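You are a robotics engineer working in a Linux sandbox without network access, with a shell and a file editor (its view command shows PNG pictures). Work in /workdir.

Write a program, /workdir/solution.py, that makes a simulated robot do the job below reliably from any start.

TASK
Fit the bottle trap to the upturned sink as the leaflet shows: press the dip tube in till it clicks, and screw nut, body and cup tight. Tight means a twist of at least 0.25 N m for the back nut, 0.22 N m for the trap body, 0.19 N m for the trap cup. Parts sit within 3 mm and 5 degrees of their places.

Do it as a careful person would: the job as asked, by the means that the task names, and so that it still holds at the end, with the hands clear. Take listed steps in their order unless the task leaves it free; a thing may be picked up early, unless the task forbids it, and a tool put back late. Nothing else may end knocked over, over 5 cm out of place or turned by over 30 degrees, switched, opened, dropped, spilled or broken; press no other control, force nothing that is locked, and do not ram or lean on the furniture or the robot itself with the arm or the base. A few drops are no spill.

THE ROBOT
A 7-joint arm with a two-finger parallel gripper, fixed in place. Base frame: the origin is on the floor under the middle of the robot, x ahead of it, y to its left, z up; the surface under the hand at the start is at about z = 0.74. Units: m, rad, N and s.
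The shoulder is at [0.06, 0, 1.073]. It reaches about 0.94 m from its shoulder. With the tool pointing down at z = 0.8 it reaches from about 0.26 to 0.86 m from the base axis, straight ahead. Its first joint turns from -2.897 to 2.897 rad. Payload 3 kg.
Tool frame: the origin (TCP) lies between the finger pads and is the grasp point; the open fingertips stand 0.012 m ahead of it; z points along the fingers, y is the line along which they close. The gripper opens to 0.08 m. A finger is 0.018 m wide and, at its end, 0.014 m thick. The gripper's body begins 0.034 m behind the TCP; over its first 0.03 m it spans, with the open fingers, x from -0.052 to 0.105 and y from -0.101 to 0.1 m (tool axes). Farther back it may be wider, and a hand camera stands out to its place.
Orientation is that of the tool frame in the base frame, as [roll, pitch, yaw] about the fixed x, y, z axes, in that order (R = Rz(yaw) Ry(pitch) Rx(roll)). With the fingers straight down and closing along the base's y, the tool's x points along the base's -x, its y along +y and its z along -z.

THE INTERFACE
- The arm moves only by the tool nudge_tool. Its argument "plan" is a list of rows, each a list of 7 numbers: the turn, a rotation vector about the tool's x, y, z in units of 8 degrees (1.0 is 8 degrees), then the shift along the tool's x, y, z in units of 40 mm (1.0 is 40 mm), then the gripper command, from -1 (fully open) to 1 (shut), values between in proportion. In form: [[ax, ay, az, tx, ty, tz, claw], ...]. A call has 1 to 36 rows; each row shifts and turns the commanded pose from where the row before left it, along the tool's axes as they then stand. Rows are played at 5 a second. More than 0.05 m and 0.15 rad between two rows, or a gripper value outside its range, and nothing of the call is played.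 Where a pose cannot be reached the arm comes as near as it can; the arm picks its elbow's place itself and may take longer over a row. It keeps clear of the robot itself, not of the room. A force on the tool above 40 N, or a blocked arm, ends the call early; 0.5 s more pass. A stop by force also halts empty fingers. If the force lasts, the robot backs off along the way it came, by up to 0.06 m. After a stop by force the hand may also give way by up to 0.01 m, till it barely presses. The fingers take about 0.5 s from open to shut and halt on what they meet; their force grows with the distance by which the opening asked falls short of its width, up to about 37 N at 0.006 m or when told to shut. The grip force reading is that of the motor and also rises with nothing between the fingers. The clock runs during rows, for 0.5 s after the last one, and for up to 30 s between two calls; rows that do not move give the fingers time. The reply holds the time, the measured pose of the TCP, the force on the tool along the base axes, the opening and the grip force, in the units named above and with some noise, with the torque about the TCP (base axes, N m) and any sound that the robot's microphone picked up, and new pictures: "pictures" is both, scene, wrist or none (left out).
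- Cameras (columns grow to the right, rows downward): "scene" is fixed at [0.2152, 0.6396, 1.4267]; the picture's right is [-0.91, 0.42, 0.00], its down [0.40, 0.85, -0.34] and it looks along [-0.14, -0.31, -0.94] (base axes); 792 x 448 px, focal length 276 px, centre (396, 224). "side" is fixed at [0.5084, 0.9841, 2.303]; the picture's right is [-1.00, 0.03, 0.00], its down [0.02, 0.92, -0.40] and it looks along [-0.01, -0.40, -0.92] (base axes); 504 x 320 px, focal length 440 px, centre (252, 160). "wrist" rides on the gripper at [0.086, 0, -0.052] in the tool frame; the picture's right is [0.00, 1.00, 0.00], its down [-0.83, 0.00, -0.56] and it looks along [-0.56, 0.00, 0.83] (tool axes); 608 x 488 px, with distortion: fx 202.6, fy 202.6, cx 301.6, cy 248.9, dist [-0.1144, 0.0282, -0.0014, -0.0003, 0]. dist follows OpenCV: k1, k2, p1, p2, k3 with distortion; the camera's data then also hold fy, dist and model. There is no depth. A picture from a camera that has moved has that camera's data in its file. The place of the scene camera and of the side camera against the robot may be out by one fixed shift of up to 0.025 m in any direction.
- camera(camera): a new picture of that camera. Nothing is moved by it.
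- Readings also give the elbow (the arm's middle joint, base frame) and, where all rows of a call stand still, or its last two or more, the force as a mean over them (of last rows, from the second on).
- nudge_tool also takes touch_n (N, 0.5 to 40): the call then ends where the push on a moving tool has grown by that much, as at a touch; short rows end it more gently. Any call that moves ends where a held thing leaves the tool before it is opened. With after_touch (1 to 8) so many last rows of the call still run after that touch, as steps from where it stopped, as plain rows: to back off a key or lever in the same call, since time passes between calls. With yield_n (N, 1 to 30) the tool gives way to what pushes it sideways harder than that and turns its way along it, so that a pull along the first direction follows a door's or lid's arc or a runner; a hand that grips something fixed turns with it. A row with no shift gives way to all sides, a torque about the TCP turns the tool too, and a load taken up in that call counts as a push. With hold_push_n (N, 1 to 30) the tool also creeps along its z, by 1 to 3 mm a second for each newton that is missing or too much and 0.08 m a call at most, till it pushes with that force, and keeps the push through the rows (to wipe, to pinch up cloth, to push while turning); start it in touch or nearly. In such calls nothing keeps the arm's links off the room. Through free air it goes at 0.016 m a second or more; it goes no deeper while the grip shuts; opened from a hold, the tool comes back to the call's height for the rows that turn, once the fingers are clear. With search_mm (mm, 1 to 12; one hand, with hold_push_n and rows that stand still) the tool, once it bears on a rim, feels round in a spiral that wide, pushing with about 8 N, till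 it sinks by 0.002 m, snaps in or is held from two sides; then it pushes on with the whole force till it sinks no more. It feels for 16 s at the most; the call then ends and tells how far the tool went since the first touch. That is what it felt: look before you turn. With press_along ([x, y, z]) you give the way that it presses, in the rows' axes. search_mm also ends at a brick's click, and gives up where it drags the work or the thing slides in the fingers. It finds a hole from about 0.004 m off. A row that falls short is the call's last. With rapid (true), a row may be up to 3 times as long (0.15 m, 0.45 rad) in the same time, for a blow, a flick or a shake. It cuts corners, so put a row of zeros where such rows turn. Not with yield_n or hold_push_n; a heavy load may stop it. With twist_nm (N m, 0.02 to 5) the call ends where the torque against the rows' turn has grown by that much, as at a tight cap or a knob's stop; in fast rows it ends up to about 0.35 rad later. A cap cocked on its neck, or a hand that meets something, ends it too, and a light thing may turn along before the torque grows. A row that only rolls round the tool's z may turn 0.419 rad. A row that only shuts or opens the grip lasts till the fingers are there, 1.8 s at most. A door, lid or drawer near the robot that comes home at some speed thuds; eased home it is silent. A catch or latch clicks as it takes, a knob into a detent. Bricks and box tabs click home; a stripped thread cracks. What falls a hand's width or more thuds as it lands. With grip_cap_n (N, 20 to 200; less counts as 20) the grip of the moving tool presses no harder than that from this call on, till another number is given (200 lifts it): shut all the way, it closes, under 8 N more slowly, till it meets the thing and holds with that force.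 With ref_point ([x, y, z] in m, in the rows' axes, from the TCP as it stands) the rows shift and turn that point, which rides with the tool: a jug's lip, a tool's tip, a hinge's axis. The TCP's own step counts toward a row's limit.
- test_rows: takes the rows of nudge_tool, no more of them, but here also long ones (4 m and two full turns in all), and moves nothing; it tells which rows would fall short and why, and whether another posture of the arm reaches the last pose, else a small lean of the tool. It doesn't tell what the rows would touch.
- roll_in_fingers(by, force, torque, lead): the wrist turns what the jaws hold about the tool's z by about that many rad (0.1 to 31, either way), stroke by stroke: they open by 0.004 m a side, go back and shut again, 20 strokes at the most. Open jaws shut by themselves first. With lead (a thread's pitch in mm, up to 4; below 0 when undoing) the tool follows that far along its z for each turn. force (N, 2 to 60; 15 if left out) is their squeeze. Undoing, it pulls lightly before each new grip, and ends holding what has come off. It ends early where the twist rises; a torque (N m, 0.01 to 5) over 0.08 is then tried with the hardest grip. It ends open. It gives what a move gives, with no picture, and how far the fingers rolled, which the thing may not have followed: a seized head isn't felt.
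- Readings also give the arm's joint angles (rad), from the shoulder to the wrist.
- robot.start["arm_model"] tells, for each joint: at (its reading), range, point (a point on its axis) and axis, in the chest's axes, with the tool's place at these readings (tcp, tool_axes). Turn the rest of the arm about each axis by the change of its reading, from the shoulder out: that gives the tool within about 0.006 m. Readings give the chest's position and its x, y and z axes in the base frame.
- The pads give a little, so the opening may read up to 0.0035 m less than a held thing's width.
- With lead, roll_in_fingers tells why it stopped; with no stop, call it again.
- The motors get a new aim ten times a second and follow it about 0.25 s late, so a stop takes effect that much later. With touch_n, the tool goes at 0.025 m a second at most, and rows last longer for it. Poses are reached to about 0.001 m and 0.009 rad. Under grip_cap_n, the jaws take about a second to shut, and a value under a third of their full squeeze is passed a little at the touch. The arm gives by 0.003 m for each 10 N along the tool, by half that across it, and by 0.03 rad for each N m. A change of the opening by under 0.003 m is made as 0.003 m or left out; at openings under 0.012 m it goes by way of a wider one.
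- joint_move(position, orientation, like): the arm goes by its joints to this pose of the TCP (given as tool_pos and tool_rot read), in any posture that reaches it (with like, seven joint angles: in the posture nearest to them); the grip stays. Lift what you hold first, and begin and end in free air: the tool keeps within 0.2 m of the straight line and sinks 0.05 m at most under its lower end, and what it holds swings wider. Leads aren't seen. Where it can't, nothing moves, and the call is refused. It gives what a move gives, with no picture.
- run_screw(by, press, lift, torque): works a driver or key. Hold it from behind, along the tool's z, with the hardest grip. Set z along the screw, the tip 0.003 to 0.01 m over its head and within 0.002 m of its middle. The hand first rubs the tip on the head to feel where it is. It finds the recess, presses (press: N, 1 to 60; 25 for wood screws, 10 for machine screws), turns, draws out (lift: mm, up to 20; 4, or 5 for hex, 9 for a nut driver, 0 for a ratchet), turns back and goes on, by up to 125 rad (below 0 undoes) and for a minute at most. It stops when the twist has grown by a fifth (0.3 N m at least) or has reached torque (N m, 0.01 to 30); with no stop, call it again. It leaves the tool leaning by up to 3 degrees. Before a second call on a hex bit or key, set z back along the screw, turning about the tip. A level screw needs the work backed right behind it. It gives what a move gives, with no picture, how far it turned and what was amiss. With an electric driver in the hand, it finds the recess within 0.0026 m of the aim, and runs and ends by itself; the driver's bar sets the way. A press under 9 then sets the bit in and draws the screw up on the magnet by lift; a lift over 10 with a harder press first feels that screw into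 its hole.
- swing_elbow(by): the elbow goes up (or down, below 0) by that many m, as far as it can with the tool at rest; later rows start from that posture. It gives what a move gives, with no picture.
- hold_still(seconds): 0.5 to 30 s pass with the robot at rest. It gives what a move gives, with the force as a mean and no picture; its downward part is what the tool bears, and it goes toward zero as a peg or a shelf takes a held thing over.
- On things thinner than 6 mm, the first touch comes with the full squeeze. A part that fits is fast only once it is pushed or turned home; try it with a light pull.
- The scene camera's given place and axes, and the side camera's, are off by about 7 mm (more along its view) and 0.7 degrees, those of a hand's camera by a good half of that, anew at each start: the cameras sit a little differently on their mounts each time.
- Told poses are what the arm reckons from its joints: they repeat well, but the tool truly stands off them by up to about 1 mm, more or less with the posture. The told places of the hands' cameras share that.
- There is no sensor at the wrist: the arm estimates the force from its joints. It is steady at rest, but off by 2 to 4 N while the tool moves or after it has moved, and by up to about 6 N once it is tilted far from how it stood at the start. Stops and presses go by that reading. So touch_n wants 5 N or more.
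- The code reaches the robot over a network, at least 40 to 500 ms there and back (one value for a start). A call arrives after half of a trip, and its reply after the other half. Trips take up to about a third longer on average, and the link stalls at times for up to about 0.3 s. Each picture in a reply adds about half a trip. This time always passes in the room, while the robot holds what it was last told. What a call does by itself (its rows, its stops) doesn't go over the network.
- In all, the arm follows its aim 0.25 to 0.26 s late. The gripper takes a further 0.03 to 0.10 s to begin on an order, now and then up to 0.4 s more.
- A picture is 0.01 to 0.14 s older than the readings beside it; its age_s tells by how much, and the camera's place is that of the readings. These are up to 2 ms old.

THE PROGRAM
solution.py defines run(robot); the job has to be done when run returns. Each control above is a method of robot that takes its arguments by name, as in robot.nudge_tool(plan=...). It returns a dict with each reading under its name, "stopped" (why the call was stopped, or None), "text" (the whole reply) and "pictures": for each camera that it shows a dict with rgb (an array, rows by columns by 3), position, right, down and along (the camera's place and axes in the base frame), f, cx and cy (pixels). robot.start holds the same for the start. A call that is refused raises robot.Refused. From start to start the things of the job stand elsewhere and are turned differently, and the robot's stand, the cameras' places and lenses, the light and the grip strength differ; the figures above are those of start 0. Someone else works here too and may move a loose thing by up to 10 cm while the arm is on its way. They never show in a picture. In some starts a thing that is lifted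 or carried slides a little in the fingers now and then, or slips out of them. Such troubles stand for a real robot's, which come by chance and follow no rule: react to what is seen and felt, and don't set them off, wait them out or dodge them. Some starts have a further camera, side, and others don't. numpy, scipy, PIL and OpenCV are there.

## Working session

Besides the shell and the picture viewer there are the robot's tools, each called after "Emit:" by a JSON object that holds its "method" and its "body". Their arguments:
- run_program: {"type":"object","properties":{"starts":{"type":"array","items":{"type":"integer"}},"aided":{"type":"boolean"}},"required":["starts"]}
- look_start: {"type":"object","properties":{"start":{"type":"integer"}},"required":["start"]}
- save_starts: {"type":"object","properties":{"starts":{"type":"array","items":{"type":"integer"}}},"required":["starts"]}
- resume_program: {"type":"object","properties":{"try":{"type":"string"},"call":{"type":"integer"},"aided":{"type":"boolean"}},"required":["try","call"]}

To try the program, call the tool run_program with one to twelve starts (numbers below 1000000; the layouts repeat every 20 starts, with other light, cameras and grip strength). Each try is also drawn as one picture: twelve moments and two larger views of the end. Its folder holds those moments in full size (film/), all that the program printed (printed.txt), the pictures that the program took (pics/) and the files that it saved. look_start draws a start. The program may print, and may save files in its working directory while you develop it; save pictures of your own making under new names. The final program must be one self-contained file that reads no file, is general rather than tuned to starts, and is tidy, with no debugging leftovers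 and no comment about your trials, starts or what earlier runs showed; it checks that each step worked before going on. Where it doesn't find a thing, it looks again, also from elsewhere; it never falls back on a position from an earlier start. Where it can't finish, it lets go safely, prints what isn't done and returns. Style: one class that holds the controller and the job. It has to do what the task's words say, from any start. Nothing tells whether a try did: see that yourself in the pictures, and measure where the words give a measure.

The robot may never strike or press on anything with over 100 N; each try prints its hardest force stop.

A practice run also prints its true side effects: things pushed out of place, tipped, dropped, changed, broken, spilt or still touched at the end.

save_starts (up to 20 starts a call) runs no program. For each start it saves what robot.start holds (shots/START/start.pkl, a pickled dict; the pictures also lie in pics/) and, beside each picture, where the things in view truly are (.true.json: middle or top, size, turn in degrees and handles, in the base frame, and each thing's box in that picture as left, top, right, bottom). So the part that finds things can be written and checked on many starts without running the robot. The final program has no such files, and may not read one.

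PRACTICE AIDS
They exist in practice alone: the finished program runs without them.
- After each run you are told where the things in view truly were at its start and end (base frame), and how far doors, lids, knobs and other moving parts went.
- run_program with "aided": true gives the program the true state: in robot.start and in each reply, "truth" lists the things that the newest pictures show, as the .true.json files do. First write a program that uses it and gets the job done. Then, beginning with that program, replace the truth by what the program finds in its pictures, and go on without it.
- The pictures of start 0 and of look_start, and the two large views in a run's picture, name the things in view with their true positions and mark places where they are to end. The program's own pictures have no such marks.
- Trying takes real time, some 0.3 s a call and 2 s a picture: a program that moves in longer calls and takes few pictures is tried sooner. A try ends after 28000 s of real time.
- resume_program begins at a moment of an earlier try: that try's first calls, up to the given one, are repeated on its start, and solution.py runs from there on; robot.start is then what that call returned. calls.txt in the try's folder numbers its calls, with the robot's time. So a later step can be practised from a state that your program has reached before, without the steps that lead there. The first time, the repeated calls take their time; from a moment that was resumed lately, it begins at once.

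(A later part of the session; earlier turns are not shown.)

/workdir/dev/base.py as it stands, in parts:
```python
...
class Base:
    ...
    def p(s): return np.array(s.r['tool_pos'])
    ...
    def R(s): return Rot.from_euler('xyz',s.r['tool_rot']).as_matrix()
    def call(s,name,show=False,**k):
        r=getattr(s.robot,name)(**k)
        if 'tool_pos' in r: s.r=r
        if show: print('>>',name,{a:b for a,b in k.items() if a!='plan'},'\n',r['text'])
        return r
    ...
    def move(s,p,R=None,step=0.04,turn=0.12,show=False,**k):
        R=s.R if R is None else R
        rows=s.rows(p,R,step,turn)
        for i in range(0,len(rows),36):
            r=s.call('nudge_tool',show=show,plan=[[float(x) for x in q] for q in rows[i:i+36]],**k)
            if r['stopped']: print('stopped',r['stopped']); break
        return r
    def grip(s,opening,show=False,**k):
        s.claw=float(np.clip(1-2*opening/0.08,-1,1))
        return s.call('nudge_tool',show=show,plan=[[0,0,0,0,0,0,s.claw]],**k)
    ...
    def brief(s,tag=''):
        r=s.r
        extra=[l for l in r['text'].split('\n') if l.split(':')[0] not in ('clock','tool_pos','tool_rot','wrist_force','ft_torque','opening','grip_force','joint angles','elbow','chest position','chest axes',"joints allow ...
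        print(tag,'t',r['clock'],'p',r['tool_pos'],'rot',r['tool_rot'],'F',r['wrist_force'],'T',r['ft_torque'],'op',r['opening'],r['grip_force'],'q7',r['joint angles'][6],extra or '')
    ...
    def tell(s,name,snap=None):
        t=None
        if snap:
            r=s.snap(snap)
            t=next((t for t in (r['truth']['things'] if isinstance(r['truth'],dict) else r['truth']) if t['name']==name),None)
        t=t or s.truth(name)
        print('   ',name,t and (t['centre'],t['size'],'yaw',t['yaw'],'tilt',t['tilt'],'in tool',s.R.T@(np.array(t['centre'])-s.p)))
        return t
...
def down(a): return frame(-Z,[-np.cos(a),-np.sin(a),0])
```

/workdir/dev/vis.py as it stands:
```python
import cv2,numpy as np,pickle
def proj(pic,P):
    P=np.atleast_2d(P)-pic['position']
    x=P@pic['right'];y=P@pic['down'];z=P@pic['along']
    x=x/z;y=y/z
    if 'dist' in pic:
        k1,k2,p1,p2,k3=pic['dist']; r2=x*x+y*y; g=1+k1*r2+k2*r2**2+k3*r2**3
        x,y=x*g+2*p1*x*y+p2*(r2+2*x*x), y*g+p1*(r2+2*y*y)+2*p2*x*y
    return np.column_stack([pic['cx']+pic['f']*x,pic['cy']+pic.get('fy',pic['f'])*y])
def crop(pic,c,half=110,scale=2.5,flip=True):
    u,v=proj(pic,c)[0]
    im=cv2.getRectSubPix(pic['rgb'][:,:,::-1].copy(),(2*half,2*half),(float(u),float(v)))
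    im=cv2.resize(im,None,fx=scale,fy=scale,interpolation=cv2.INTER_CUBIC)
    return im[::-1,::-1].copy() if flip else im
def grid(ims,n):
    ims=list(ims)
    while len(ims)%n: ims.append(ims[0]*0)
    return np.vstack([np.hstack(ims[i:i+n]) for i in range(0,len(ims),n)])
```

```bash
cd /workdir; head -32 runs/005_start13/printed.txt | cut -c1-330; python3 -c "
import sys; sys.path.insert(0,'dev')
from vis import *
ims=[]
for n in ['r0','rg0','rg1','rg2','rl','ro','rn','rt','pg1','po','pn','pt']:
    im=cv2.imread(f'runs/005_start13/{n}.png')[220:420,170:430][::-1,::-1]
    im=cv2.resize(im,None,fx=1.6,fy=1.6,interpolation=cv2.INTER_CUBIC); cv2.putText(im,n,(5,20),0,.7,(0,0,255),2); ims.append(im)
cv2.imwrite('dev/a.png',grid(ims,4))
"
```

```text
    rubber seal ([0.265, 0.466, 0.762], [0.058, 0.058, 0.005], 'yaw', -38.0, 'tilt', 0, 'in tool', array([0.0004, 0.0003, 0.0504]))
down t 7.2 p [0.2646, 0.4659, 0.7664] rot [3.138, 0.002, -2.23] F [-1.5, 0.3, 0.7] T [0.0, -0.05, -0.02] op 0.072 0.1 q7 0.171 
grip 0.060 t 8.0 p [0.2647, 0.466, 0.7665] rot [3.138, 0.003, -2.23] F [-1.5, 0.3, 0.7] T [0.01, -0.03, -0.02] op 0.0602 0.1 q7 0.171 ['mean force: [-1.41, 0.32, 0.63]']
    rubber seal ([0.265, 0.466, 0.762], [0.058, 0.058, 0.005], 'yaw', -38.0, 'tilt', 0, 'in tool', array([-0.0002, -0.0003,  0.0045]))
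grip 0.056 t 9.3 p [0.2646, 0.4659, 0.7664] rot [3.138, 0.003, -2.23] F [-1.5, 0.4, 0.6] T [0.01, -0.02, 0.0] op 0.0563 0.6 q7 0.171 ['mean force: [-1.41, 0.31, 0.62]']
    rubber seal ([0.265, 0.466, 0.762], [0.058, 0.058, 0.005], 'yaw', -38.0, 'tilt', 0, 'in tool', array([-0.0003, -0.0003,  0.0044]))
grip 0.052 t 10.8 p [0.2648, 0.4659, 0.7665] rot [3.138, 0.003, -2.23] F [-1.3, 0.6, 0.9] T [-0.02, -0.01, -0.01] op 0.0522 0.7 q7 0.171 ['mean force: [-1.24, 0.43, 0.83]']
    rubber seal ([0.265, 0.466, 0.763], [0.058, 0.058, 0.005], 'yaw', -38.0, 'tilt', 0, 'in tool', array([-0.0002, -0.0001,  0.0035]))
lift t 12.2 p [0.2643, 0.4661, 0.7964] rot [-3.141, -0.004, -2.23] F [-0.3, 0.6, 0.2] T [-0.04, 0.15, -0.14] op 0.0522 0.6 q7 0.188 
    rubber seal ([0.265, 0.466, 0.782], [0.058, 0.058, 0.005], 'yaw', -38.0, 'tilt', 0, 'in tool', array([-0.0004, -0.0006,  0.0144]))
over t 16.5 p [0.441, 0.2261, 0.8895] rot [-3.138, -0.003, -2.232] F [-0.4, 1.2, 2.0] T [-0.08, 0.08, -0.05] op 0.0518 0.2 q7 -0.379 
    rubber seal ([0.263, 0.467, 0.762], [0.058, 0.058, 0.005], 'yaw', -39.0, 'tilt', 0, 'in tool', array([-0.0812,  0.2889,  0.1262]))
on t 21.5 p [0.6182, -0.0157, 0.8432] rot [-3.135, 0.003, -2.238] F [-0.3, 1.0, 1.0] T [-0.04, 0.11, -0.1] op 0.0518 0.1 q7 -1.201 
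    rubber seal ([0.263, 0.467, 0.762], [0.058, 0.058, 0.005], 'yaw', -39.0, 'tilt', 0, 'in tool', array([-0.1591,  0.5782,  0.0779]))
touch t 24.8 p [0.6192, -0.0149, 0.8191] rot [-3.142, -0.002, -2.237] F [-0.7, 0.5, 1.3] T [-0.09, 0.07, -0.02] op 0.0518 0.1 q7 -1.223 
    rubber seal ([0.263, 0.467, 0.762], [0.058, 0.058, 0.005], 'yaw', -39.0, 'tilt', 0, 'in tool', array([-0.1588,  0.5778,  0.057 ]))
zero t 25.8 p [0.6191, -0.0147, 0.8192] rot [-3.142, -0.002, -2.237] F [-0.8, 0.4, 1.4] T [-0.07, 0.07, -0.02] op 0.0518 0.0 q7 -1.223 ['mean force: [-0.83, 0.43, 1.4]']
zero t 26.8 p [0.6191, -0.0147, 0.8192] rot [-3.142, -0.002, -2.237] F [-0.8, 0.4, 1.3] T [-0.05, 0.07, -0.01] op 0.0518 0.0 q7 -1.223 ['mean force: [-0.82, 0.41, 1.38]']
open t 27.7 p [0.6191, -0.0148, 0.8192] rot [3.141, -0.002, -2.229] F [0.0, 0.8, 0.9] T [-0.05, 0.18, 0.0] op 0.072 0.0 q7 -1.232 ['mean force: [-0.18, 0.59, 1.06]']
    rubber seal ([0.263, 0.467, 0.762], [0.058, 0.058, 0.005], 'yaw', -39.0, 'tilt', 0, 'in tool', array([-0.0783,  0.2884,  0.1428]))
    plastic washer ([0.179, 0.534, 0.762], [0.056, 0.056, 0.004], 'yaw', -38.0, 'tilt', 0, 'in tool', array([-0.    , -0.0012,  0.0503]))
down t 38.9 p [0.1792, 0.5346, 0.7661] rot [3.138, 0.0, -2.236] F [0.0, 0.9, 0.3] T [-0.01, 0.13, 0.05] op 0.072 0.2 q7 0.424 
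grip 0.059 t 39.8 p [0.1791, 0.5347, 0.7663] rot [-3.137, 0.003, -2.236] F [0.0, 0.6, 0.6] T [0.07, 0.1, 0.0] op 0.0589 0.2 q7 0.436 ['mean force: [-0.07, 0.88, 0.5]']
    plastic washer ([0.179, 0.534, 0.762], [0.056, 0.056, 0.004], 'yaw', -38.0, 'tilt', 0, 'in tool', array([ 0.0006, -0.0003,  0.0043]))
grip 0.054 t 41.1 p [0.1791, 0.5346, 0.7663] rot [-3.137, 0.003, -2.236] F [-0.1, 0.5, 0.6] T [0.08, 0.09, -0.02] op 0.055 18.0 q7 0.436 ['mean force: [-0.1, 0.55, 0.65]']
    plastic washer ([0.179, 0.534, 0.762], [0.056, 0.056, 0.004], 'yaw', -38.0, 'tilt', 0, 'in tool', array([ 0.0005, -0.0003,  0.0043]))
lift t 42.5 p [0.1786, 0.5338, 0.7969] rot [3.138, 0.0, -2.236] F [-0.3, 0.5, 0.2] T [-0.04, 0.12, -0.2] op 0.055 18.1 q7 0.429 
    plastic washer ([0.179, 0.534, 0.793], [0.056, 0.056, 0.004], 'yaw', -38.0, 'tilt', 1, 'in tool', array([-0.0004, -0.0002,  0.0039]))
over t 47.5 p [0.4406, 0.2265, 0.889] rot [3.138, 0.002, -2.231] F [-0.6, 1.9, 0.5] T [-0.23, 0.06, -0.05] op 0.055 17.8 q7 -0.393 
    plastic washer ([0.44, 0.226, 0.885], [0.056, 0.056, 0.004], 'yaw', -38.0, 'tilt', 1, 'in tool', array([0.0008, 0.0002, 0.004 ]))
on t 51.1 p [0.4418, 0.2265, 0.8438] rot [3.141, -0.002, -2.229] F [-1.3, -0.2, 0.0] T [0.05, -0.04, 0.0] op 0.055 17.9 q7 -0.494 
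    plastic washer ([0.441, 0.226, 0.84], [0.056, 0.056, 0.004], 'yaw', -38.0, 'tilt', 1, 'in tool', array([0.0009, 0.0003, 0.0038]))
```

View /workdir/dev/a.png

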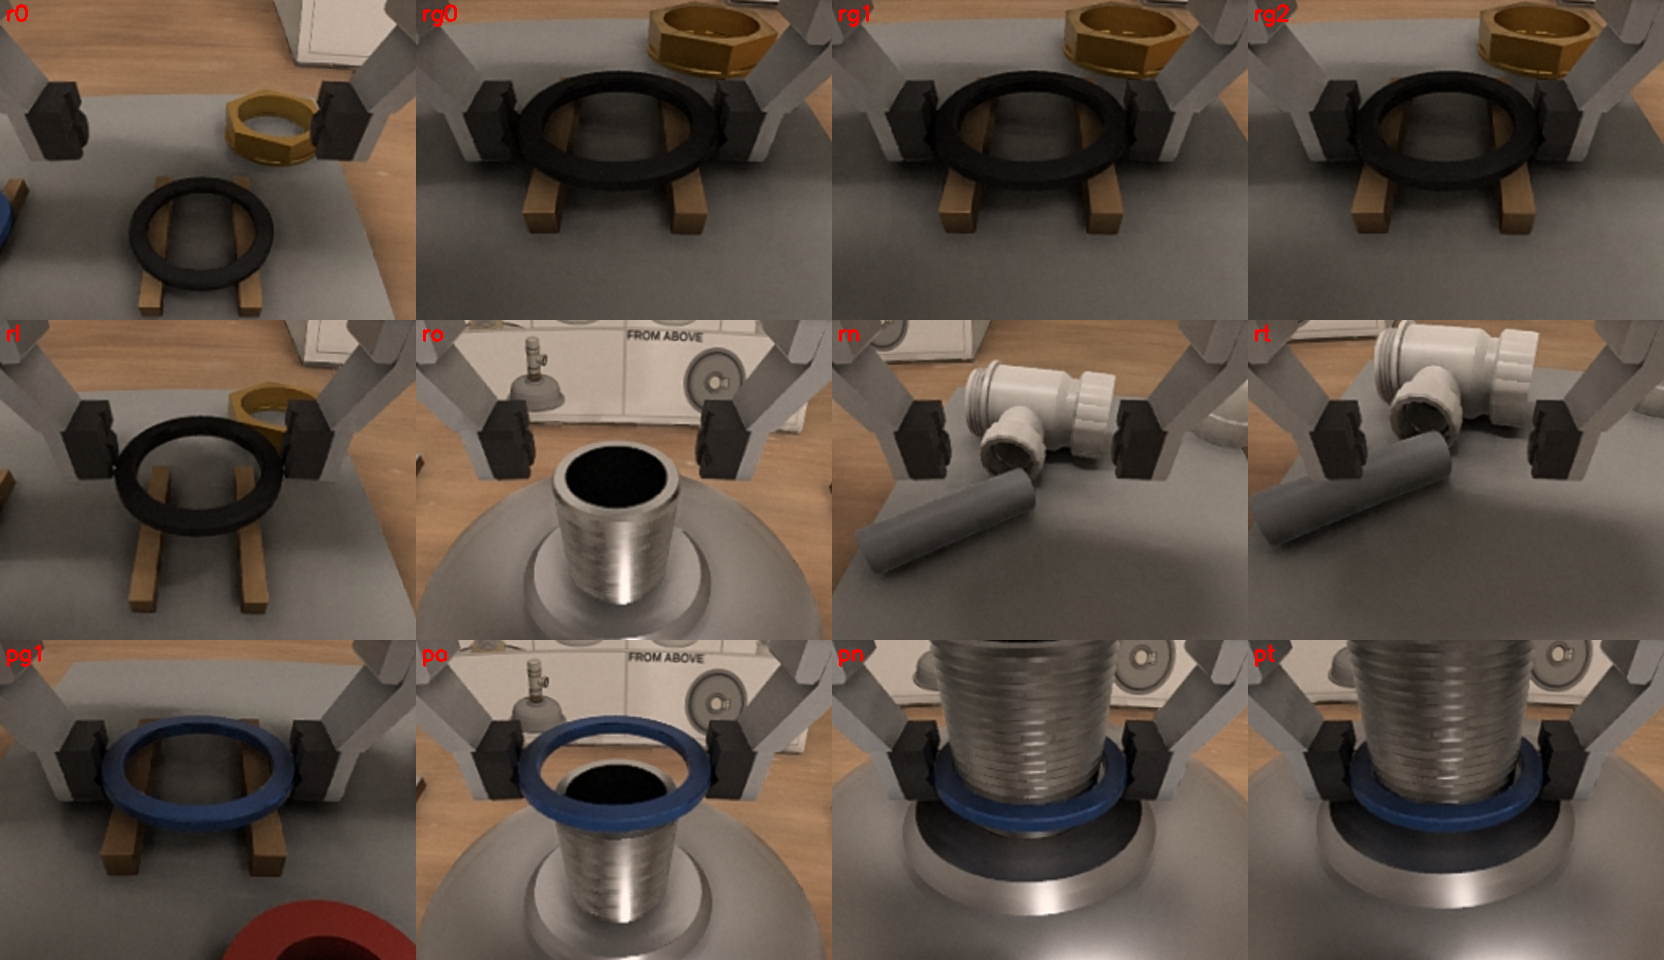

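```bash
cd /workdir; cat > dev/e4.py <<'EOF'
def run(robot):
    b=Base(robot)
    name='rubber seal'
    c=np.array([0.265,0.466,0.7625]); R=down(np.radians(-38+90))
    b.move([b.p[0],b.p[1],0.96]); b.move([c[0],c[1],0.96],R); b.move(c+[0,0,0.05]); b.grip(0.072)
    for i,o in enumerate([0.054,0.048,0.042,0.034]):
        t=b.tell(name); c[:2]=t['centre'][:2]
        b.move([c[0],c[1],0.7655],R,step=0.005)
        b.grip(o); b.brief('grip %.3f'%o); b.tell(name,'g%d'%i)
        b.move(b.p+[0,0,0.008],R,step=0.002); b.brief('lift'); b.tell(name)
        b.call('hold_still',seconds=3); b.tell(name,'l%d'%i)
        b.move([c[0],c[1],0.7655],R,step=0.002); b.grip(0.072); b.tell(name)
    b.move(b.p+[0,0,0.03],R); b.grip(0.02)
    t=b.tell(name); c[:2]=t['centre'][:2]
    g=c+R[:,1]*0.0255
    b.move([g[0],g[1],0.79],R); b.move([g[0],g[1],0.7705],R,step=0.003); b.brief('wall'); b.tell(name,'w0')
    b.grip(0.0); b.brief('wall grip'); b.tell(name,'w1')
    b.move(b.p+[0,0,0.008],R,step=0.002); b.brief('lift'); b.tell(name)
    b.call('hold_still',seconds=3); b.tell(name,'w2')
    b.move(b.p+[0,0,0.1],R); b.brief('lift'); b.tell(name,'w3')
EOF
cat dev/base.py dev/e4.py > solution.py
```

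```text
(no output)
```

Emit:
{"method": "run_program", "body": {"starts": [13], "aided": true}}

```text
start 13: the program ran to its end; ended at 59 s after 62 calls; force stops 0; side effects: tr seal is still touched; picture: runs/006_start13/film.png
truly, at the start (base frame, m): upturned steel sink middle [0.441, 0.226, 0.807], turned -72.0 degrees; rubber seal middle [0.265, 0.466, 0.762], turned -38.0 degrees; plastic washer middle [0.179, 0.534, 0.762], turned -38.0 degrees; stepped gasket middle [0.155, 0.464, 0.757], turned 29.0 degrees; back nut middle [0.346, 0.503, 0.759], turned 29.0 degrees; trap body middle [0.7, 0.087, 0.777], turned -141.0 degrees; dip tube middle [0.61, 0.051, 0.765], turned -96.0 degrees; trap cup middle [0.855, 0.025, 0.778], turned -68.0 degrees; parts board middle [0.213, 0.488, 0.75], turned -38.0 degrees
truly, at the end (base frame, m): upturned steel sink middle [0.441, 0.226, 0.807], turned -72.0 degrees; rubber seal middle [0.264, 0.466, 0.868], turned -39.0 degrees; plastic washer middle [0.179, 0.533, 0.762], turned -38.0 degrees; stepped gasket middle [0.155, 0.463, 0.757], turned 30.0 degrees; back nut middle [0.346, 0.504, 0.759], turned 29.0 degrees; trap body middle [0.7, 0.087, 0.777], turned -141.0 degrees; dip tube middle [0.61, 0.051, 0.765], turned -96.0 degrees; trap cup middle [0.855, 0.025, 0.778], turned -68.0 degrees; parts board middle [0.213, 0.488, 0.75], turned -38.0 degrees; leaflet middle [0.675, 0.516, 0.873], turned -40.0 degrees
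55]))
    rubber seal ([0.265, 0.465, 0.762], [0.058, 0.058, 0.005], 'yaw', -38.0, 'tilt', 0, 'in tool', array([ 0.0007, -0.0004,  0.0055]))
    rubber seal ([0.265, 0.465, 0.762], [0.058, 0.058, 0.005], 'yaw', -38.0, 'tilt', 0, 'in tool', array([ 0.0007, -0.0004,  0.0055]))
grip 0.034 t 39.4 p [0.2645, 0.465, 0.7658] rot [-3.138, 0.004, -2.236] F [-1.7, 1.4, 2.4] T [0.08, 0.25, 0.18] op 0.0438 26.8 q7 0.197 ['mean force: [-1.3, 0.98, 1.65]']
    rubber seal ([0.265, 0.466, 0.762], [0.058, 0.058, 0.005], 'yaw', -38.0, 'tilt', 0, 'in tool', array([-0.0011,  0.0002,  0.0038]))
lift t 41.1 p [0.2645, 0.4639, 0.7706] rot [-3.138, 0.002, -2.237] F [-1.0, -0.2, -6.1] T [-0.11, -0.16, -0.09] op 0.0438 26.6 q7 0.197 
    rubber seal ([0.265, 0.464, 0.767], [0.058, 0.058, 0.005], 'yaw', -38.0, 'tilt', 0, 'in tool', array([-0.0004, -0.0003,  0.0036]))
    rubber seal ([0.265, 0.465, 0.767], [0.058, 0.058, 0.005], 'yaw', -38.0, 'tilt', 1, 'in tool', array([-0.0009,  0.0002,  0.0037]))
    rubber seal ([0.265, 0.466, 0.762], [0.058, 0.058, 0.005], 'yaw', -38.0, 'tilt', 0, 'in tool', array([-0.0006,  0.0007,  0.0062]))
    rubber seal ([0.265, 0.466, 0.762], [0.058, 0.058, 0.005], 'yaw', -38.0, 'tilt', 0, 'in tool', array([-0.0008, -0.0002,  0.0358]))
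wall t 51.7 p [0.2447, 0.4816, 0.7727] rot [-3.14, 0.004, -2.234] F [-1.3, -0.8, 5.1] T [-0.08, 0.06, 0.09] op 0.0198 0.1 q7 0.23 
    rubber seal ([0.265, 0.466, 0.762], [0.058, 0.058, 0.005], 'yaw', -38.0, 'tilt', 0, 'in tool', array([-0.0002, -0.0256,  0.0107]))
wall grip t 52.8 p [0.2454, 0.4817, 0.7727] rot [3.136, 0.0, -2.236] F [-0.5, -0.7, 4.8] T [0.1, 0.07, 0.07] op 0.0077 26.9 q7 0.222 ['mean force: [-0.64, -0.72, 4.79]']
    rubber seal ([0.265, 0.466, 0.762], [0.058, 0.058, 0.005], 'yaw', -39.0, 'tilt', 0, 'in tool', array([ 0.0003, -0.0252,  0.0106]))
lift t 54.4 p [0.2448, 0.4806, 0.779] rot [-3.135, -0.002, -2.236] F [-0.6, 0.4, 0.2] T [0.03, 0.17, -0.14] op 0.0077 27.3 q7 0.239 
    rubber seal ([0.264, 0.465, 0.769], [0.058, 0.058, 0.005], 'yaw', -39.0, 'tilt', 1, 'in tool', array([ 0.0004, -0.0247,  0.0102]))
    rubber seal ([0.264, 0.465, 0.769], [0.058, 0.058, 0.005], 'yaw', -39.0, 'tilt', 1, 'in tool', array([ 0.0004, -0.0249,  0.0102]))
lift t 59.3 p [0.2451, 0.481, 0.8784] rot [3.138, -0.002, -2.229] F [0.1, 1.7, 1.3] T [-0.14, 0.26, -0.03] op 0.0077 26.9 q7 0.258 
    rubber seal ([0.264, 0.466, 0.868], [0.058, 0.058, 0.005], 'yaw', -39.0, 'tilt', 0, 'in tool', array([ 0.0003, -0.0242,  0.0103]))
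```

```bash
cd /workdir; cat > dev/m.py <<'EOF'
import sys,glob; sys.path.insert(0,'dev')
from vis import *
d=sorted(glob.glob('runs/*'))[-1] if sys.argv[1]=='-' else glob.glob('runs/'+sys.argv[1]+'*')[0]
ims=[]
for n in sys.argv[2:]:
    im=cv2.imread(f'{d}/{n}.png')[200:420,170:430][::-1,::-1]
    im=cv2.resize(im,None,fx=1.5,fy=1.5,interpolation=cv2.INTER_CUBIC); cv2.putText(im,n,(5,20),0,.7,(0,0,255),2); ims.append(im)
cv2.imwrite('dev/a.png',grid(ims,4))
EOF
cut -c1-250 $(ls -d runs/* | tail -1)/printed.txt | head -14; python3 dev/m.py - g1 g2 g3 l3 w0 w1 w2 w3
```

```text
    rubber seal ([0.265, 0.466, 0.762], [0.058, 0.058, 0.005], 'yaw', -38.0, 'tilt', 0, 'in tool', array([-0.0004,  0.0002,  0.0498]))
grip 0.054 t 9.2 p [0.2651, 0.4664, 0.7662] rot [3.136, 0.005, -2.236] F [0.1, 1.0, 1.8] T [0.0, 0.11, -0.02] op 0.0544 0.3 q7 0.178 ['mean force: [-0.11, 0.85, 1.54]']
    rubber seal ([0.265, 0.466, 0.762], [0.058, 0.058, 0.005], 'yaw', -38.0, 'tilt', 0, 'in tool', array([ 0.0004, -0.0002,  0.0042]))
lift t 10.8 p [0.2646, 0.466, 0.7742] rot [-3.141, -0.004, -2.236] F [-0.5, 0.3, 0.1] T [-0.12, 0.11, -0.14] op 0.0544 0.1 q7 0.187 
    rubber seal ([0.264, 0.466, 0.763], [0.058, 0.058, 0.005], 'yaw', -38.0, 'tilt', 0, 'in tool', array([0.0003, 0.0005, 0.0112]))
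    rubber seal ([0.264, 0.466, 0.762], [0.058, 0.058, 0.005], 'yaw', -38.0, 'tilt', 0, 'in tool', array([0.0005, 0.0005, 0.0123]))
    rubber seal ([0.265, 0.465, 0.762], [0.058, 0.058, 0.005], 'yaw', -38.0, 'tilt', 0, 'in tool', array([ 0.0009, -0.0006,  0.0033]))
    rubber seal ([0.265, 0.465, 0.762], [0.058, 0.058, 0.005], 'yaw', -38.0, 'tilt', 0, 'in tool', array([ 0.0009, -0.0006,  0.0033]))
grip 0.048 t 19.7 p [0.2651, 0.4651, 0.7658] rot [3.14, -0.001, -2.236] F [-0.8, 0.7, 0.2] T [-0.04, 0.24, -0.11] op 0.0435 14.0 q7 0.182 ['mean force: [-0.56, 0.78, 0.17]']
    rubber seal ([0.265, 0.465, 0.762], [0.058, 0.058, 0.005], 'yaw', -38.0, 'tilt', 0, 'in tool', array([0.0001, 0.    , 0.0038]))
lift t 21.3 p [0.265, 0.4645, 0.7733] rot [3.14, -0.001, -2.236] F [-1.4, 1.2, 1.4] T [-0.14, -0.06, -0.22] op 0.048 1.1 q7 0.185 
    rubber seal ([0.265, 0.465, 0.769], [0.058, 0.058, 0.005], 'yaw', -38.0, 'tilt', 0, 'in tool', array([-0.0004,  0.0003,  0.0043]))
    rubber seal ([0.265, 0.465, 0.769], [0.058, 0.058, 0.005], 'yaw', -38.0, 'tilt', 0, 'in tool', array([-0.0003,  0.0002,  0.0043]))
    rubber seal ([0.265, 0.465, 0.762], [0.058, 0.058, 0.005], 'yaw', -38.0, 'tilt', 0, 'in tool', array([0.0005, 0.0001, 0.0039]))
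```

View /workdir/dev/a.png

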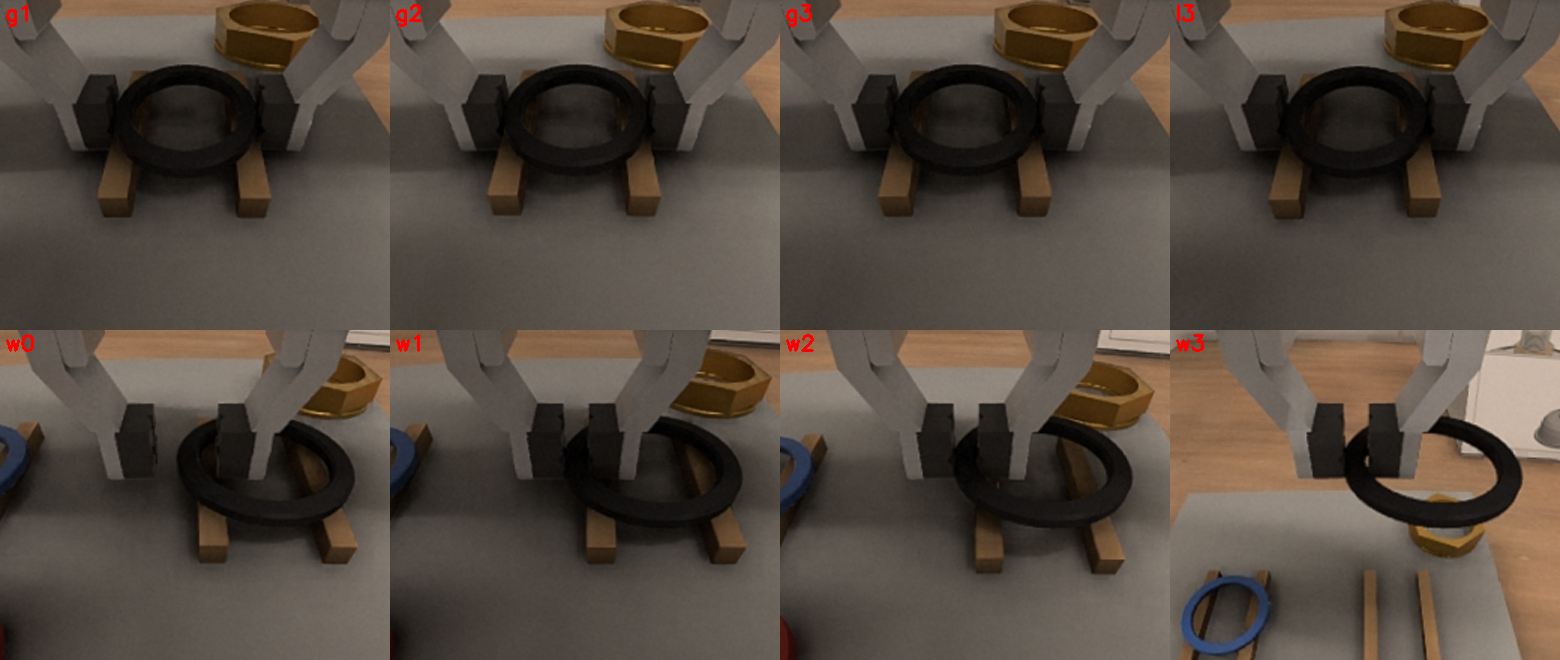

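```bash
cd /workdir; cat > dev/e5.py <<'EOF'
def run(robot):
    b=Base(robot)
    sink=np.array([0.441,0.2263,0.874])
    def fetch(name,c,z,R,o):
        c=np.array(c)
        b.move([b.p[0],b.p[1],0.93]); b.move([c[0],c[1],0.93],R); b.move(c+[0,0,0.05]); b.grip(0.072)
        t=b.tell(name); c[:2]=t['centre'][:2]
        b.move([c[0],c[1],z],R,step=0.01); b.grip(o); b.brief('grip')
        b.move([c[0],c[1],0.92],R); b.move(sink+[0,0,0.03],R); b.move(sink+[0,0,0.017],R); b.brief('over'); t=b.tell(name,name[0]+'o')
    R=down(np.radians(-38+90)); name='rubber seal'
    fetch(name,[0.265,0.466,0.7625],0.7685,R,0.04)
    b.move(sink+[0,0,-0.005],R,step=0.001,touch_n=5); b.brief('on'); b.tell(name,'rn')
    b.grip(0.062); b.brief('open'); b.tell(name,'r1')
    b.move(sink+[0,0,0.03],R); b.tell(name,'r2')
    name='plastic washer'
    fetch(name,[0.179,0.534,0.762],0.7685,R,0.05)
    b.move(sink+[0,0,-0.028],R,step=0.002,touch_n=5); b.brief('on'); b.grip(0.065); b.move(sink+[0,0,0.03],R); b.tell(name,'p2')
    name='back nut'; R=down(np.radians(29))
    fetch(name,[0.346,0.503,0.759],0.7655,R,0.0)
    b.move(sink+[0,0,-0.028],R,step=0.001,touch_n=5); b.brief('on'); b.tell(name,'n1')
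    b.call('hold_still',seconds=1); b.brief('still')
EOF
cat dev/base.py dev/e5.py > solution.py; cat > dev/p.sh <<'EOF'
d=$(ls -d /workdir/runs/* | tail -1); cut -c1-${2:-300} $d/printed.txt | head -${1:-200}
EOF
```

```text
(no output)
```

Emit:
{"method": "run_program", "body": {"starts": [13], "aided": true}}

```text
start 13: the program ran to its end; ended at 60 s after 46 calls; force stops 0; side effects: tr nut is still touched; picture: runs/007_start13/film.png
truly, at the start (base frame, m): upturned steel sink middle [0.441, 0.226, 0.807], turned -72.0 degrees; rubber seal middle [0.265, 0.466, 0.762], turned -38.0 degrees; plastic washer middle [0.179, 0.534, 0.762], turned -38.0 degrees; stepped gasket middle [0.155, 0.464, 0.757], turned 29.0 degrees; back nut middle [0.346, 0.503, 0.759], turned 29.0 degrees; trap body middle [0.7, 0.087, 0.777], turned -141.0 degrees; dip tube middle [0.61, 0.051, 0.765], turned -96.0 degrees; trap cup middle [0.855, 0.025, 0.778], turned -68.0 degrees; parts board middle [0.213, 0.488, 0.75], turned -38.0 degrees
truly, at the end (base frame, m): upturned steel sink middle [0.441, 0.226, 0.807], turned -72.0 degrees; rubber seal middle [0.264, 0.467, 0.762], turned -41.0 degrees; plastic washer middle [0.44, 0.226, 0.83], turned -38.0 degrees; stepped gasket middle [0.152, 0.464, 0.757], turned 30.0 degrees; back nut middle [0.441, 0.226, 0.853], turned 27.0 degrees; trap body middle [0.7, 0.087, 0.777], turned -141.0 degrees; dip tube middle [0.61, 0.051, 0.765], turned -96.0 degrees; trap cup middle [0.855, 0.025, 0.778], turned -68.0 degrees; parts board middle [0.704, 0.039, 0.761], turned -45.0 degrees; leaflet middle [0.675, 0.516, 0.873], turned -40.0 degrees; parts board middle [0.209, 0.489, 0.75],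 turned -38.0 degrees
32] F [-1.1, -0.2, 0.5] T [-0.05, 0.07, -0.1] op 0.0621 0.1 q7 -0.387 ['mean force: [-1.1, -0.27, 0.61]']
    rubber seal ([0.264, 0.467, 0.762], [0.058, 0.058, 0.005], 'yaw', -41.0, 'tilt', 0, 'in tool', array([-0.0804,  0.2885,  0.1235]))
    rubber seal ([0.264, 0.467, 0.762], [0.058, 0.058, 0.005], 'yaw', -41.0, 'tilt', 0, 'in tool', array([-0.0794,  0.2883,  0.1389]))
    plastic washer ([0.176, 0.535, 0.762], [0.056, 0.056, 0.004], 'yaw', -38.0, 'tilt', 0, 'in tool', array([0.0013, 0.0036, 0.0509]))
grip t 26.1 p [0.1764, 0.5354, 0.7685] rot [-3.136, 0.004, -2.234] F [-0.1, 0.8, 1.0] T [-0.06, 0.07, -0.04] op 0.0554 15.6 q7 0.541 ['mean force: [-0.22, 0.69, 1.03]']
over t 30.9 p [0.4403, 0.2268, 0.8909] rot [-3.136, 0.0, -2.232] F [-0.7, 0.6, 0.8] T [0.01, 0.0, 0.07] op 0.0554 15.8 q7 -0.368 
    plastic washer ([0.44, 0.226, 0.885], [0.056, 0.056, 0.004], 'yaw', -38.0, 'tilt', 0, 'in tool', array([ 0.0008, -0.0002,  0.0059]))
on t 36.1 p [0.4405, 0.2266, 0.8448] rot [-3.137, 0.0, -2.234] F [-0.1, 0.4, 0.7] T [0.02, 0.1, 0.05] op 0.0554 16.4 q7 -0.429 
    plastic washer ([0.44, 0.226, 0.83], [0.056, 0.056, 0.004], 'yaw', -38.0, 'tilt', 0, 'in tool', array([0.0004, 0.0006, 0.0744]))
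    back nut ([0.344, 0.504, 0.759], [0.056, 0.059, 0.014], 'yaw', 28.0, 'tilt', 0, 'in tool', array([0.0014, 0.0023, 0.0498]))
grip t 46.4 p [0.3438, 0.504, 0.7652] rot [-3.142, -0.002, -2.637] F [0.3, 0.9, 1.2] T [0.01, 0.21, -0.03] op 0.0582 26.9 q7 0.545 ['mean force: [-0.07, 0.91, 1.16]']
over t 50.6 p [0.4415, 0.2265, 0.8912] rot [-3.138, 0.002, -2.634] F [-1.2, -0.5, -0.5] T [0.06, -0.09, 0.11] op 0.0582 27.3 q7 0.028 
    back nut ([0.441, 0.226, 0.885], [0.056, 0.059, 0.014], 'yaw', 28.0, 'tilt', 0, 'in tool', array([ 0.0007, -0.0002,  0.0062]))
stopped stopped in row 33: the force on the tool changed by as much as was asked; the commanded pose now lies on the row's line, as far along as the tool got
on t 57.9 p [0.441, 0.2261, 0.8596] rot [-3.14, 0.0, -2.635] F [-0.7, 0.7, 1.2] T [-0.08, 0.14, -0.11] op 0.0582 27.2 q7 0.0 ["stopped in row 33: the force on the tool changed by as much as was asked; the commanded pose now lies on the row's line, as far along as the tool got"]
    back nut ([0.441, 0.226, 0.853], [0.056, 0.059, 0.014], 'yaw', 27.0, 'tilt', 0, 'in tool', array([ 0.    , -0.0001,  0.0066]))
still t 59.5 p [0.441, 0.2261, 0.8596] rot [-3.14, 0.0, -2.635] F [-0.4, 1.1, 0.8] T [-0.08, 0.11, -0.1] op 0.0582 26.7 q7 0.0 ['mean force: [-0.39, 1.09, 0.77]']
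```

```bash
cd /workdir; sh dev/p.sh 9 400; python3 dev/m.py - ro rn r1 r2 po p2 bo n1
```

```text
    rubber seal ([0.265, 0.466, 0.762], [0.058, 0.058, 0.005], 'yaw', -38.0, 'tilt', 0, 'in tool', array([-0.0002,  0.0002,  0.0509]))
grip t 8.7 p [0.2654, 0.4658, 0.769] rot [3.142, 0.0, -2.239] F [-0.1, 0.2, 1.9] T [-0.06, -0.05, -0.19] op 0.0438 16.8 q7 0.201 ['mean force: [0.07, 0.27, 1.55]']
stopped stopped in row 3: the held thing left the tool; the commanded pose is now the measured one
over t 12.6 p [0.4408, 0.2269, 0.8898] rot [-3.14, 0.001, -2.234] F [-0.9, 0.8, 1.2] T [0.0, -0.01, -0.08] op 0.0403 0.1 q7 -0.377 
    rubber seal ([0.264, 0.467, 0.762], [0.058, 0.058, 0.005], 'yaw', -41.0, 'tilt', 0, 'in tool', array([-0.0802,  0.2873,  0.1274]))
stopped stopped in row 8: the force on the tool changed by as much as was asked; the commanded pose now lies on the row's line, as far along as the tool got
on t 15.0 p [0.442, 0.2263, 0.8865] rot [-3.14, 0.005, -2.232] F [-0.5, -2.4, 6.3] T [0.0, 0.14, -0.15] op 0.0397 0.0 q7 -0.391 ["stopped in row 8: the force on the tool changed by as much as was asked; the commanded pose now lies on the row's line, as far along as the tool got"]
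    rubber seal ([0.264, 0.467, 0.762], [0.058, 0.058, 0.005], 'yaw', -41.0, 'tilt', 0, 'in tool', array([-0.08  ,  0.2885,  0.1244]))
open t 16.4 p [0.4417, 0.2263, 0.8862] rot [-3.138, 0.004, -2.232] F [-1.1, -0.2, 0.5] T [-0.05, 0.07, -0.1] op 0.0621 0.1 q7 -0.387 ['mean force: [-1.1, -0.27, 0.61]']
```

View /workdir/dev/a.png

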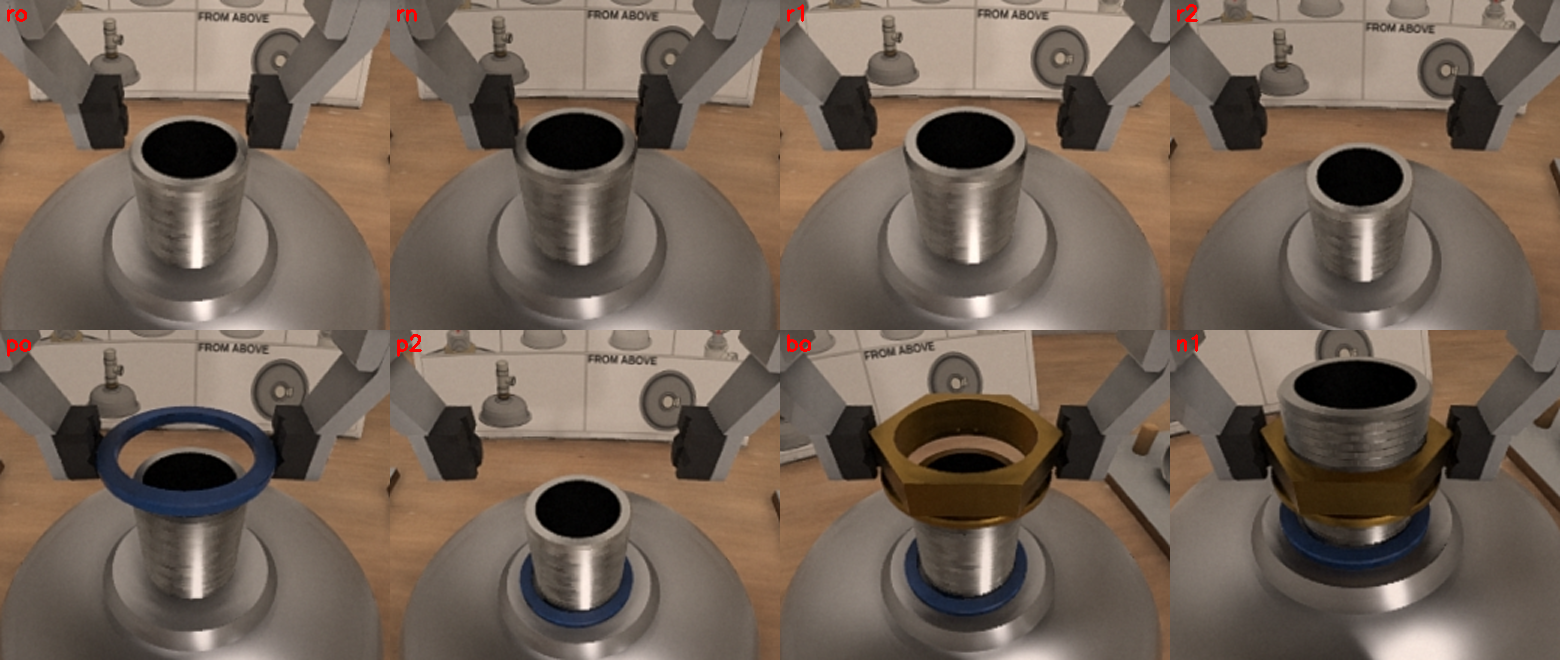

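```bash
cd /workdir; tail -3 runs/007_start13/calls.txt; cat > dev/e6.py <<'EOF'
def run(robot):
    b=Base(robot); b.claw=1; name='back nut'
    R=b.R
    for i in range(3):
        b.call('nudge_tool',plan=[[0,0,1.0,0,0,0,1]]*6,hold_push_n=5,twist_nm=0.3); b.brief('turn'); b.tell(name)
    b.tell('upturned steel sink')
    for i in range(4):
        r=b.call('roll_in_fingers',by=10,lead=2.0,torque=0.35,force=20); b.brief('roll'); b.tell(name,'n%d'%i); b.tell('upturned steel sink')
        print({k:v for k,v in r.items() if k not in('text','pictures','truth')} if i==0 else '')
EOF
cat dev/base.py dev/e6.py > solution.py
```

```text
44 57.9 s nudge_tool
45 58.0 s camera
46 59.5 s hold_still
```

Emit:
{"method": "resume_program", "body": {"try": "007_start13", "call": 46, "aided": true}}

```text
start 13: the program ran to its end; ended at 193 s after 19 calls; force stops 0; side effects: none; picture: runs/008_start13/film.png
truly, at the start (base frame, m): upturned steel sink middle [0.441, 0.226, 0.807], turned -72.0 degrees; rubber seal middle [0.265, 0.466, 0.762], turned -38.0 degrees; plastic washer middle [0.179, 0.534, 0.762], turned -38.0 degrees; stepped gasket middle [0.155, 0.464, 0.757], turned 29.0 degrees; back nut middle [0.346, 0.503, 0.759], turned 29.0 degrees; trap body middle [0.7, 0.087, 0.777], turned -141.0 degrees; dip tube middle [0.61, 0.051, 0.765], turned -96.0 degrees; trap cup middle [0.855, 0.025, 0.778], turned -68.0 degrees; parts board middle [0.213, 0.488, 0.75], turned -38.0 degrees
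truly, at the end (base frame, m): upturned steel sink middle [0.435, 0.223, 0.807], turned -86.0 degrees; rubber seal middle [0.264, 0.467, 0.762], turned -41.0 degrees; plastic washer middle [0.434, 0.223, 0.83], turned -51.0 degrees; stepped gasket middle [0.152, 0.464, 0.757], turned 30.0 degrees; back nut middle [0.435, 0.223, 0.844], turned 14.0 degrees; trap body middle [0.7, 0.087, 0.777], turned -141.0 degrees; dip tube middle [0.61, 0.051, 0.765], turned -96.0 degrees; trap cup middle [0.855, 0.025, 0.778], turned -68.0 degrees; parts board middle [0.704, 0.039, 0.761], turned -45.0 degrees; parts board middle [0.209, 0.489, 0.75], turned -38.0 degrees; leaflet middle [0.675, 0.516, 0.873], turned -40.0 degrees
35, -0.005, -2.595] F [-0.7, 0.1, 0.2] T [-0.01, -0.05, 0.05] op 0.0736 0.0 q7 -0.124 ['mean force: [-0.7, 0.37, 0.15]', 'fingers rolled: 10.001', 'strokes: 5']
    back nut ([0.441, 0.224, 0.849], [0.056, 0.059, 0.014], 'yaw', 30.0, 'tilt', 0, 'in tool', array([ 0.0003, -0.0003,  0.0056]))
    upturned steel sink ([0.441, 0.224, 0.807], [0.26, 0.26, 0.134], 'yaw', -72.0, 'tilt', 0, 'in tool', array([0.0001, 0.    , 0.0476]))
{'stopped': None, 'clock': 114.4, 'tool_pos': [0.4411, 0.2244, 0.8546], 'tool_rot': [-3.135, -0.005, -2.595], 'wrist_force': [-0.7, 0.1, 0.2], 'mean force': [-0.7, 0.37, 0.15], 'ft_torque': [-0.01, -0.05, 0.05], 'opening': 0.0736, 'grip_force': 0.0, 'joint angles': [1.098, 0.143, -0.538, 2.588, 0.157, 0.44, -0.124], 'elbow': [0.15, 0.0831, 1.3761], 'chest position': [0.0001, 0.0001, 1.073], 'chest axes': [[1.0, 0.0, 0.0], [0.0, 1.0, 0.0], [0.0, 0.0, 1.0]], 'fingers rolled': 10.001, 'strokes': 5}
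roll t 154.8 p [0.4405, 0.2242, 0.8511] rot [-3.122, -0.009, 3.115] F [-1.1, -0.3, 0.0] T [0.08, -0.1, -0.09] op 0.0736 0.0 q7 0.476 ['mean force: [-0.95, -0.31, -0.33]', 'fingers rolled: 10.001', 'strokes: 5']
    back nut ([0.441, 0.224, 0.845], [0.056, 0.059, 0.014], 'yaw', 177.0, 'tilt', 0, 'in tool', array([-0.0006, -0.0001,  0.0061]))
    upturned steel sink ([0.441, 0.224, 0.807], [0.26, 0.26, 0.134], 'yaw', -72.0, 'tilt', 0, 'in tool', array([-0.0009,  0.0007,  0.0441]))

roll t 181.2 p [0.4397, 0.2255, 0.8512] rot [-3.134, -0.012, -2.519] F [-0.5, 0.2, 1.2] T [0.03, 0.05, -0.06] op 0.0739 0.1 q7 -0.178 ['mean force: [-0.27, 0.36, 1.04]', 'fingers rolled: 3.456', 'strokes: 4', 'stopped: the twist at the wrist rose to the torque asked for']
    back nut ([0.438, 0.224, 0.844], [0.056, 0.059, 0.014], 'yaw', 17.0, 'tilt', 0, 'in tool', array([ 0.0022, -0.0002,  0.0072]))
    upturned steel sink ([0.438, 0.224, 0.807], [0.26, 0.26, 0.134], 'yaw', -83.0, 'tilt', 0, 'in tool', array([0.0017, 0.0001, 0.0442]))

roll t 192.9 p [0.4395, 0.226, 0.8517] rot [-3.129, -0.011, -2.597] F [-0.2, 0.5, 1.1] T [-0.05, 0.09, -0.1] op 0.0698 0.0 q7 -0.086 ['mean force: [-0.29, 0.6, 1.11]', 'fingers rolled: 0.017', 'strokes: 2', 'stopped: the twist at the wrist rose to the torque asked for']
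    back nut ([0.435, 0.223, 0.844], [0.056, 0.059, 0.014], 'yaw', 14.0, 'tilt', 0, 'in tool', array([ 0.0053, -0.0001,  0.0078]))
    upturned steel sink ([0.435, 0.223, 0.807], [0.26, 0.26, 0.134], 'yaw', -86.0, 'tilt', 0, 'in tool', array([0.0049, 0.0003, 0.0448]))
```

```bash
cd /workdir; sh dev/p.sh 12 900
```

```text
turn t 62.1 p [0.441, 0.2266, 0.8591] rot [-3.141, 0.0, 2.803] F [-0.6, 0.8, 5.0] T [-0.07, 0.14, 0.12] op 0.0582 27.4 q7 0.831 
    back nut ([0.441, 0.226, 0.853], [0.056, 0.059, 0.014], 'yaw', -21.0, 'tilt', 0, 'in tool', array([-0.0002, -0.0006,  0.0061]))
turn t 63.9 p [0.4414, 0.2271, 0.859] rot [3.14, -0.002, 1.972] F [-2.5, -1.4, 7.2] T [0.02, 0.01, 0.09] op 0.0582 26.5 q7 1.648 
    back nut ([0.441, 0.226, 0.852], [0.056, 0.059, 0.014], 'yaw', -69.0, 'tilt', 0, 'in tool', array([-0.0009, -0.0008,  0.007 ]))
turn t 65.8 p [0.4414, 0.2248, 0.8583] rot [3.14, -0.005, 1.131] F [2.5, -3.6, -1.5] T [-0.03, 0.31, -0.09] op 0.0582 26.9 q7 2.091 
    back nut ([0.441, 0.224, 0.852], [0.056, 0.059, 0.014], 'yaw', -117.0, 'tilt', 0, 'in tool', array([-0.0009, -0.    ,  0.0063]))
    upturned steel sink ([0.441, 0.224, 0.807], [0.26, 0.26, 0.134], 'yaw', -72.0, 'tilt', 0, 'in tool', array([-0.0012, -0.0001,  0.0513]))
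roll t 114.4 p [0.4411, 0.2244, 0.8546] rot [-3.135, -0.005, -2.595] F [-0.7, 0.1, 0.2] T [-0.01, -0.05, 0.05] op 0.0736 0.0 q7 -0.124 ['mean force: [-0.7, 0.37, 0.15]', 'fingers rolled: 10.001', 'strokes: 5']
    back nut ([0.441, 0.224, 0.849], [0.056, 0.059, 0.014], 'yaw', 30.0, 'tilt', 0, 'in tool', array([ 0.0003, -0.0003,  0.0056]))
    upturned steel sink ([0.441, 0.224, 0.807], [0.26, 0.26, 0.134], 'yaw', -72.0, 'tilt', 0, 'in tool', array([0.0001, 0.    , 0.0476]))
{'stopped': None, 'clock': 114.4, 'tool_pos': [0.4411, 0.2244, 0.8546], 'tool_rot': [-3.135, -0.005, -2.595], 'wrist_force': [-0.7, 0.1, 0.2], 'mean force': [-0.7, 0.37, 0.15], 'ft_torque': [-0.01, -0.05, 0.05], 'opening': 0.0736, 'grip_force': 0.0, 'joint angles': [1.098, 0.143, -0.538, 2.588, 0.157, 0.44, -0.124], 'elbow': [0.15, 0.0831, 1.3761], 'chest position': [0.0001, 0.0001, 1.073], 'chest axes': [[1.0, 0.0, 0.0], [0.0, 1.0, 0.0], [0.0, 0.0, 1.0]], 'fingers rolled': 10.001, 'strokes': 5}
roll t 154.8 p [0.4405, 0.2242, 0.8511] rot [-3.122, -0.009, 3.115] F [-1.1, -0.3, 0.0] T [0.08, -0.1, -0.09] op 0.0736 0.0 q7 0.476 ['mean force: [-0.95, -0.31, -0.33]', 'fingers rolled: 10.001', 'strokes: 5']
```

```bash
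cd /workdir; cat > dev/e7.py <<'EOF'
def run(robot):
    b=Base(robot)
    sink=np.array([0.441,0.2263,0.874])
    def fetch(name,c,z,R,o):
        c=np.array(c)
        b.move([b.p[0],b.p[1],0.93]); b.move([c[0],c[1],0.93],R); b.move(c+[0,0,0.05]); b.grip(0.072)
        t=b.tell(name); c[:2]=t['centre'][:2]
        b.move([c[0],c[1],z],R,step=0.01); b.grip(o); b.brief('grip')
        b.move([c[0],c[1],0.92],R,step=0.02); b.move(sink+[0,0,0.03],R); b.move(sink+[0,0,0.017],R); b.brief('over'); t=b.tell(name,name[0]+'o')
    R=down(np.radians(-38)); name='rubber seal'
    fetch(name,[0.265,0.466,0.7625],0.7665,R,0.044)
    b.move(sink+[0,0,0.0125],R,step=0.001,touch_n=5); b.brief('on'); b.tell(name,'rn')
    for o in (0.05,0.054,0.058,0.062):
        b.grip(o); b.brief('open'); b.tell(name,'r%d'%(o*1000))
    b.move(sink+[0,0,0.03],R); b.tell(name,'r2')
EOF
cat dev/base.py dev/e7.py > solution.py
```

```text
(no output)
```

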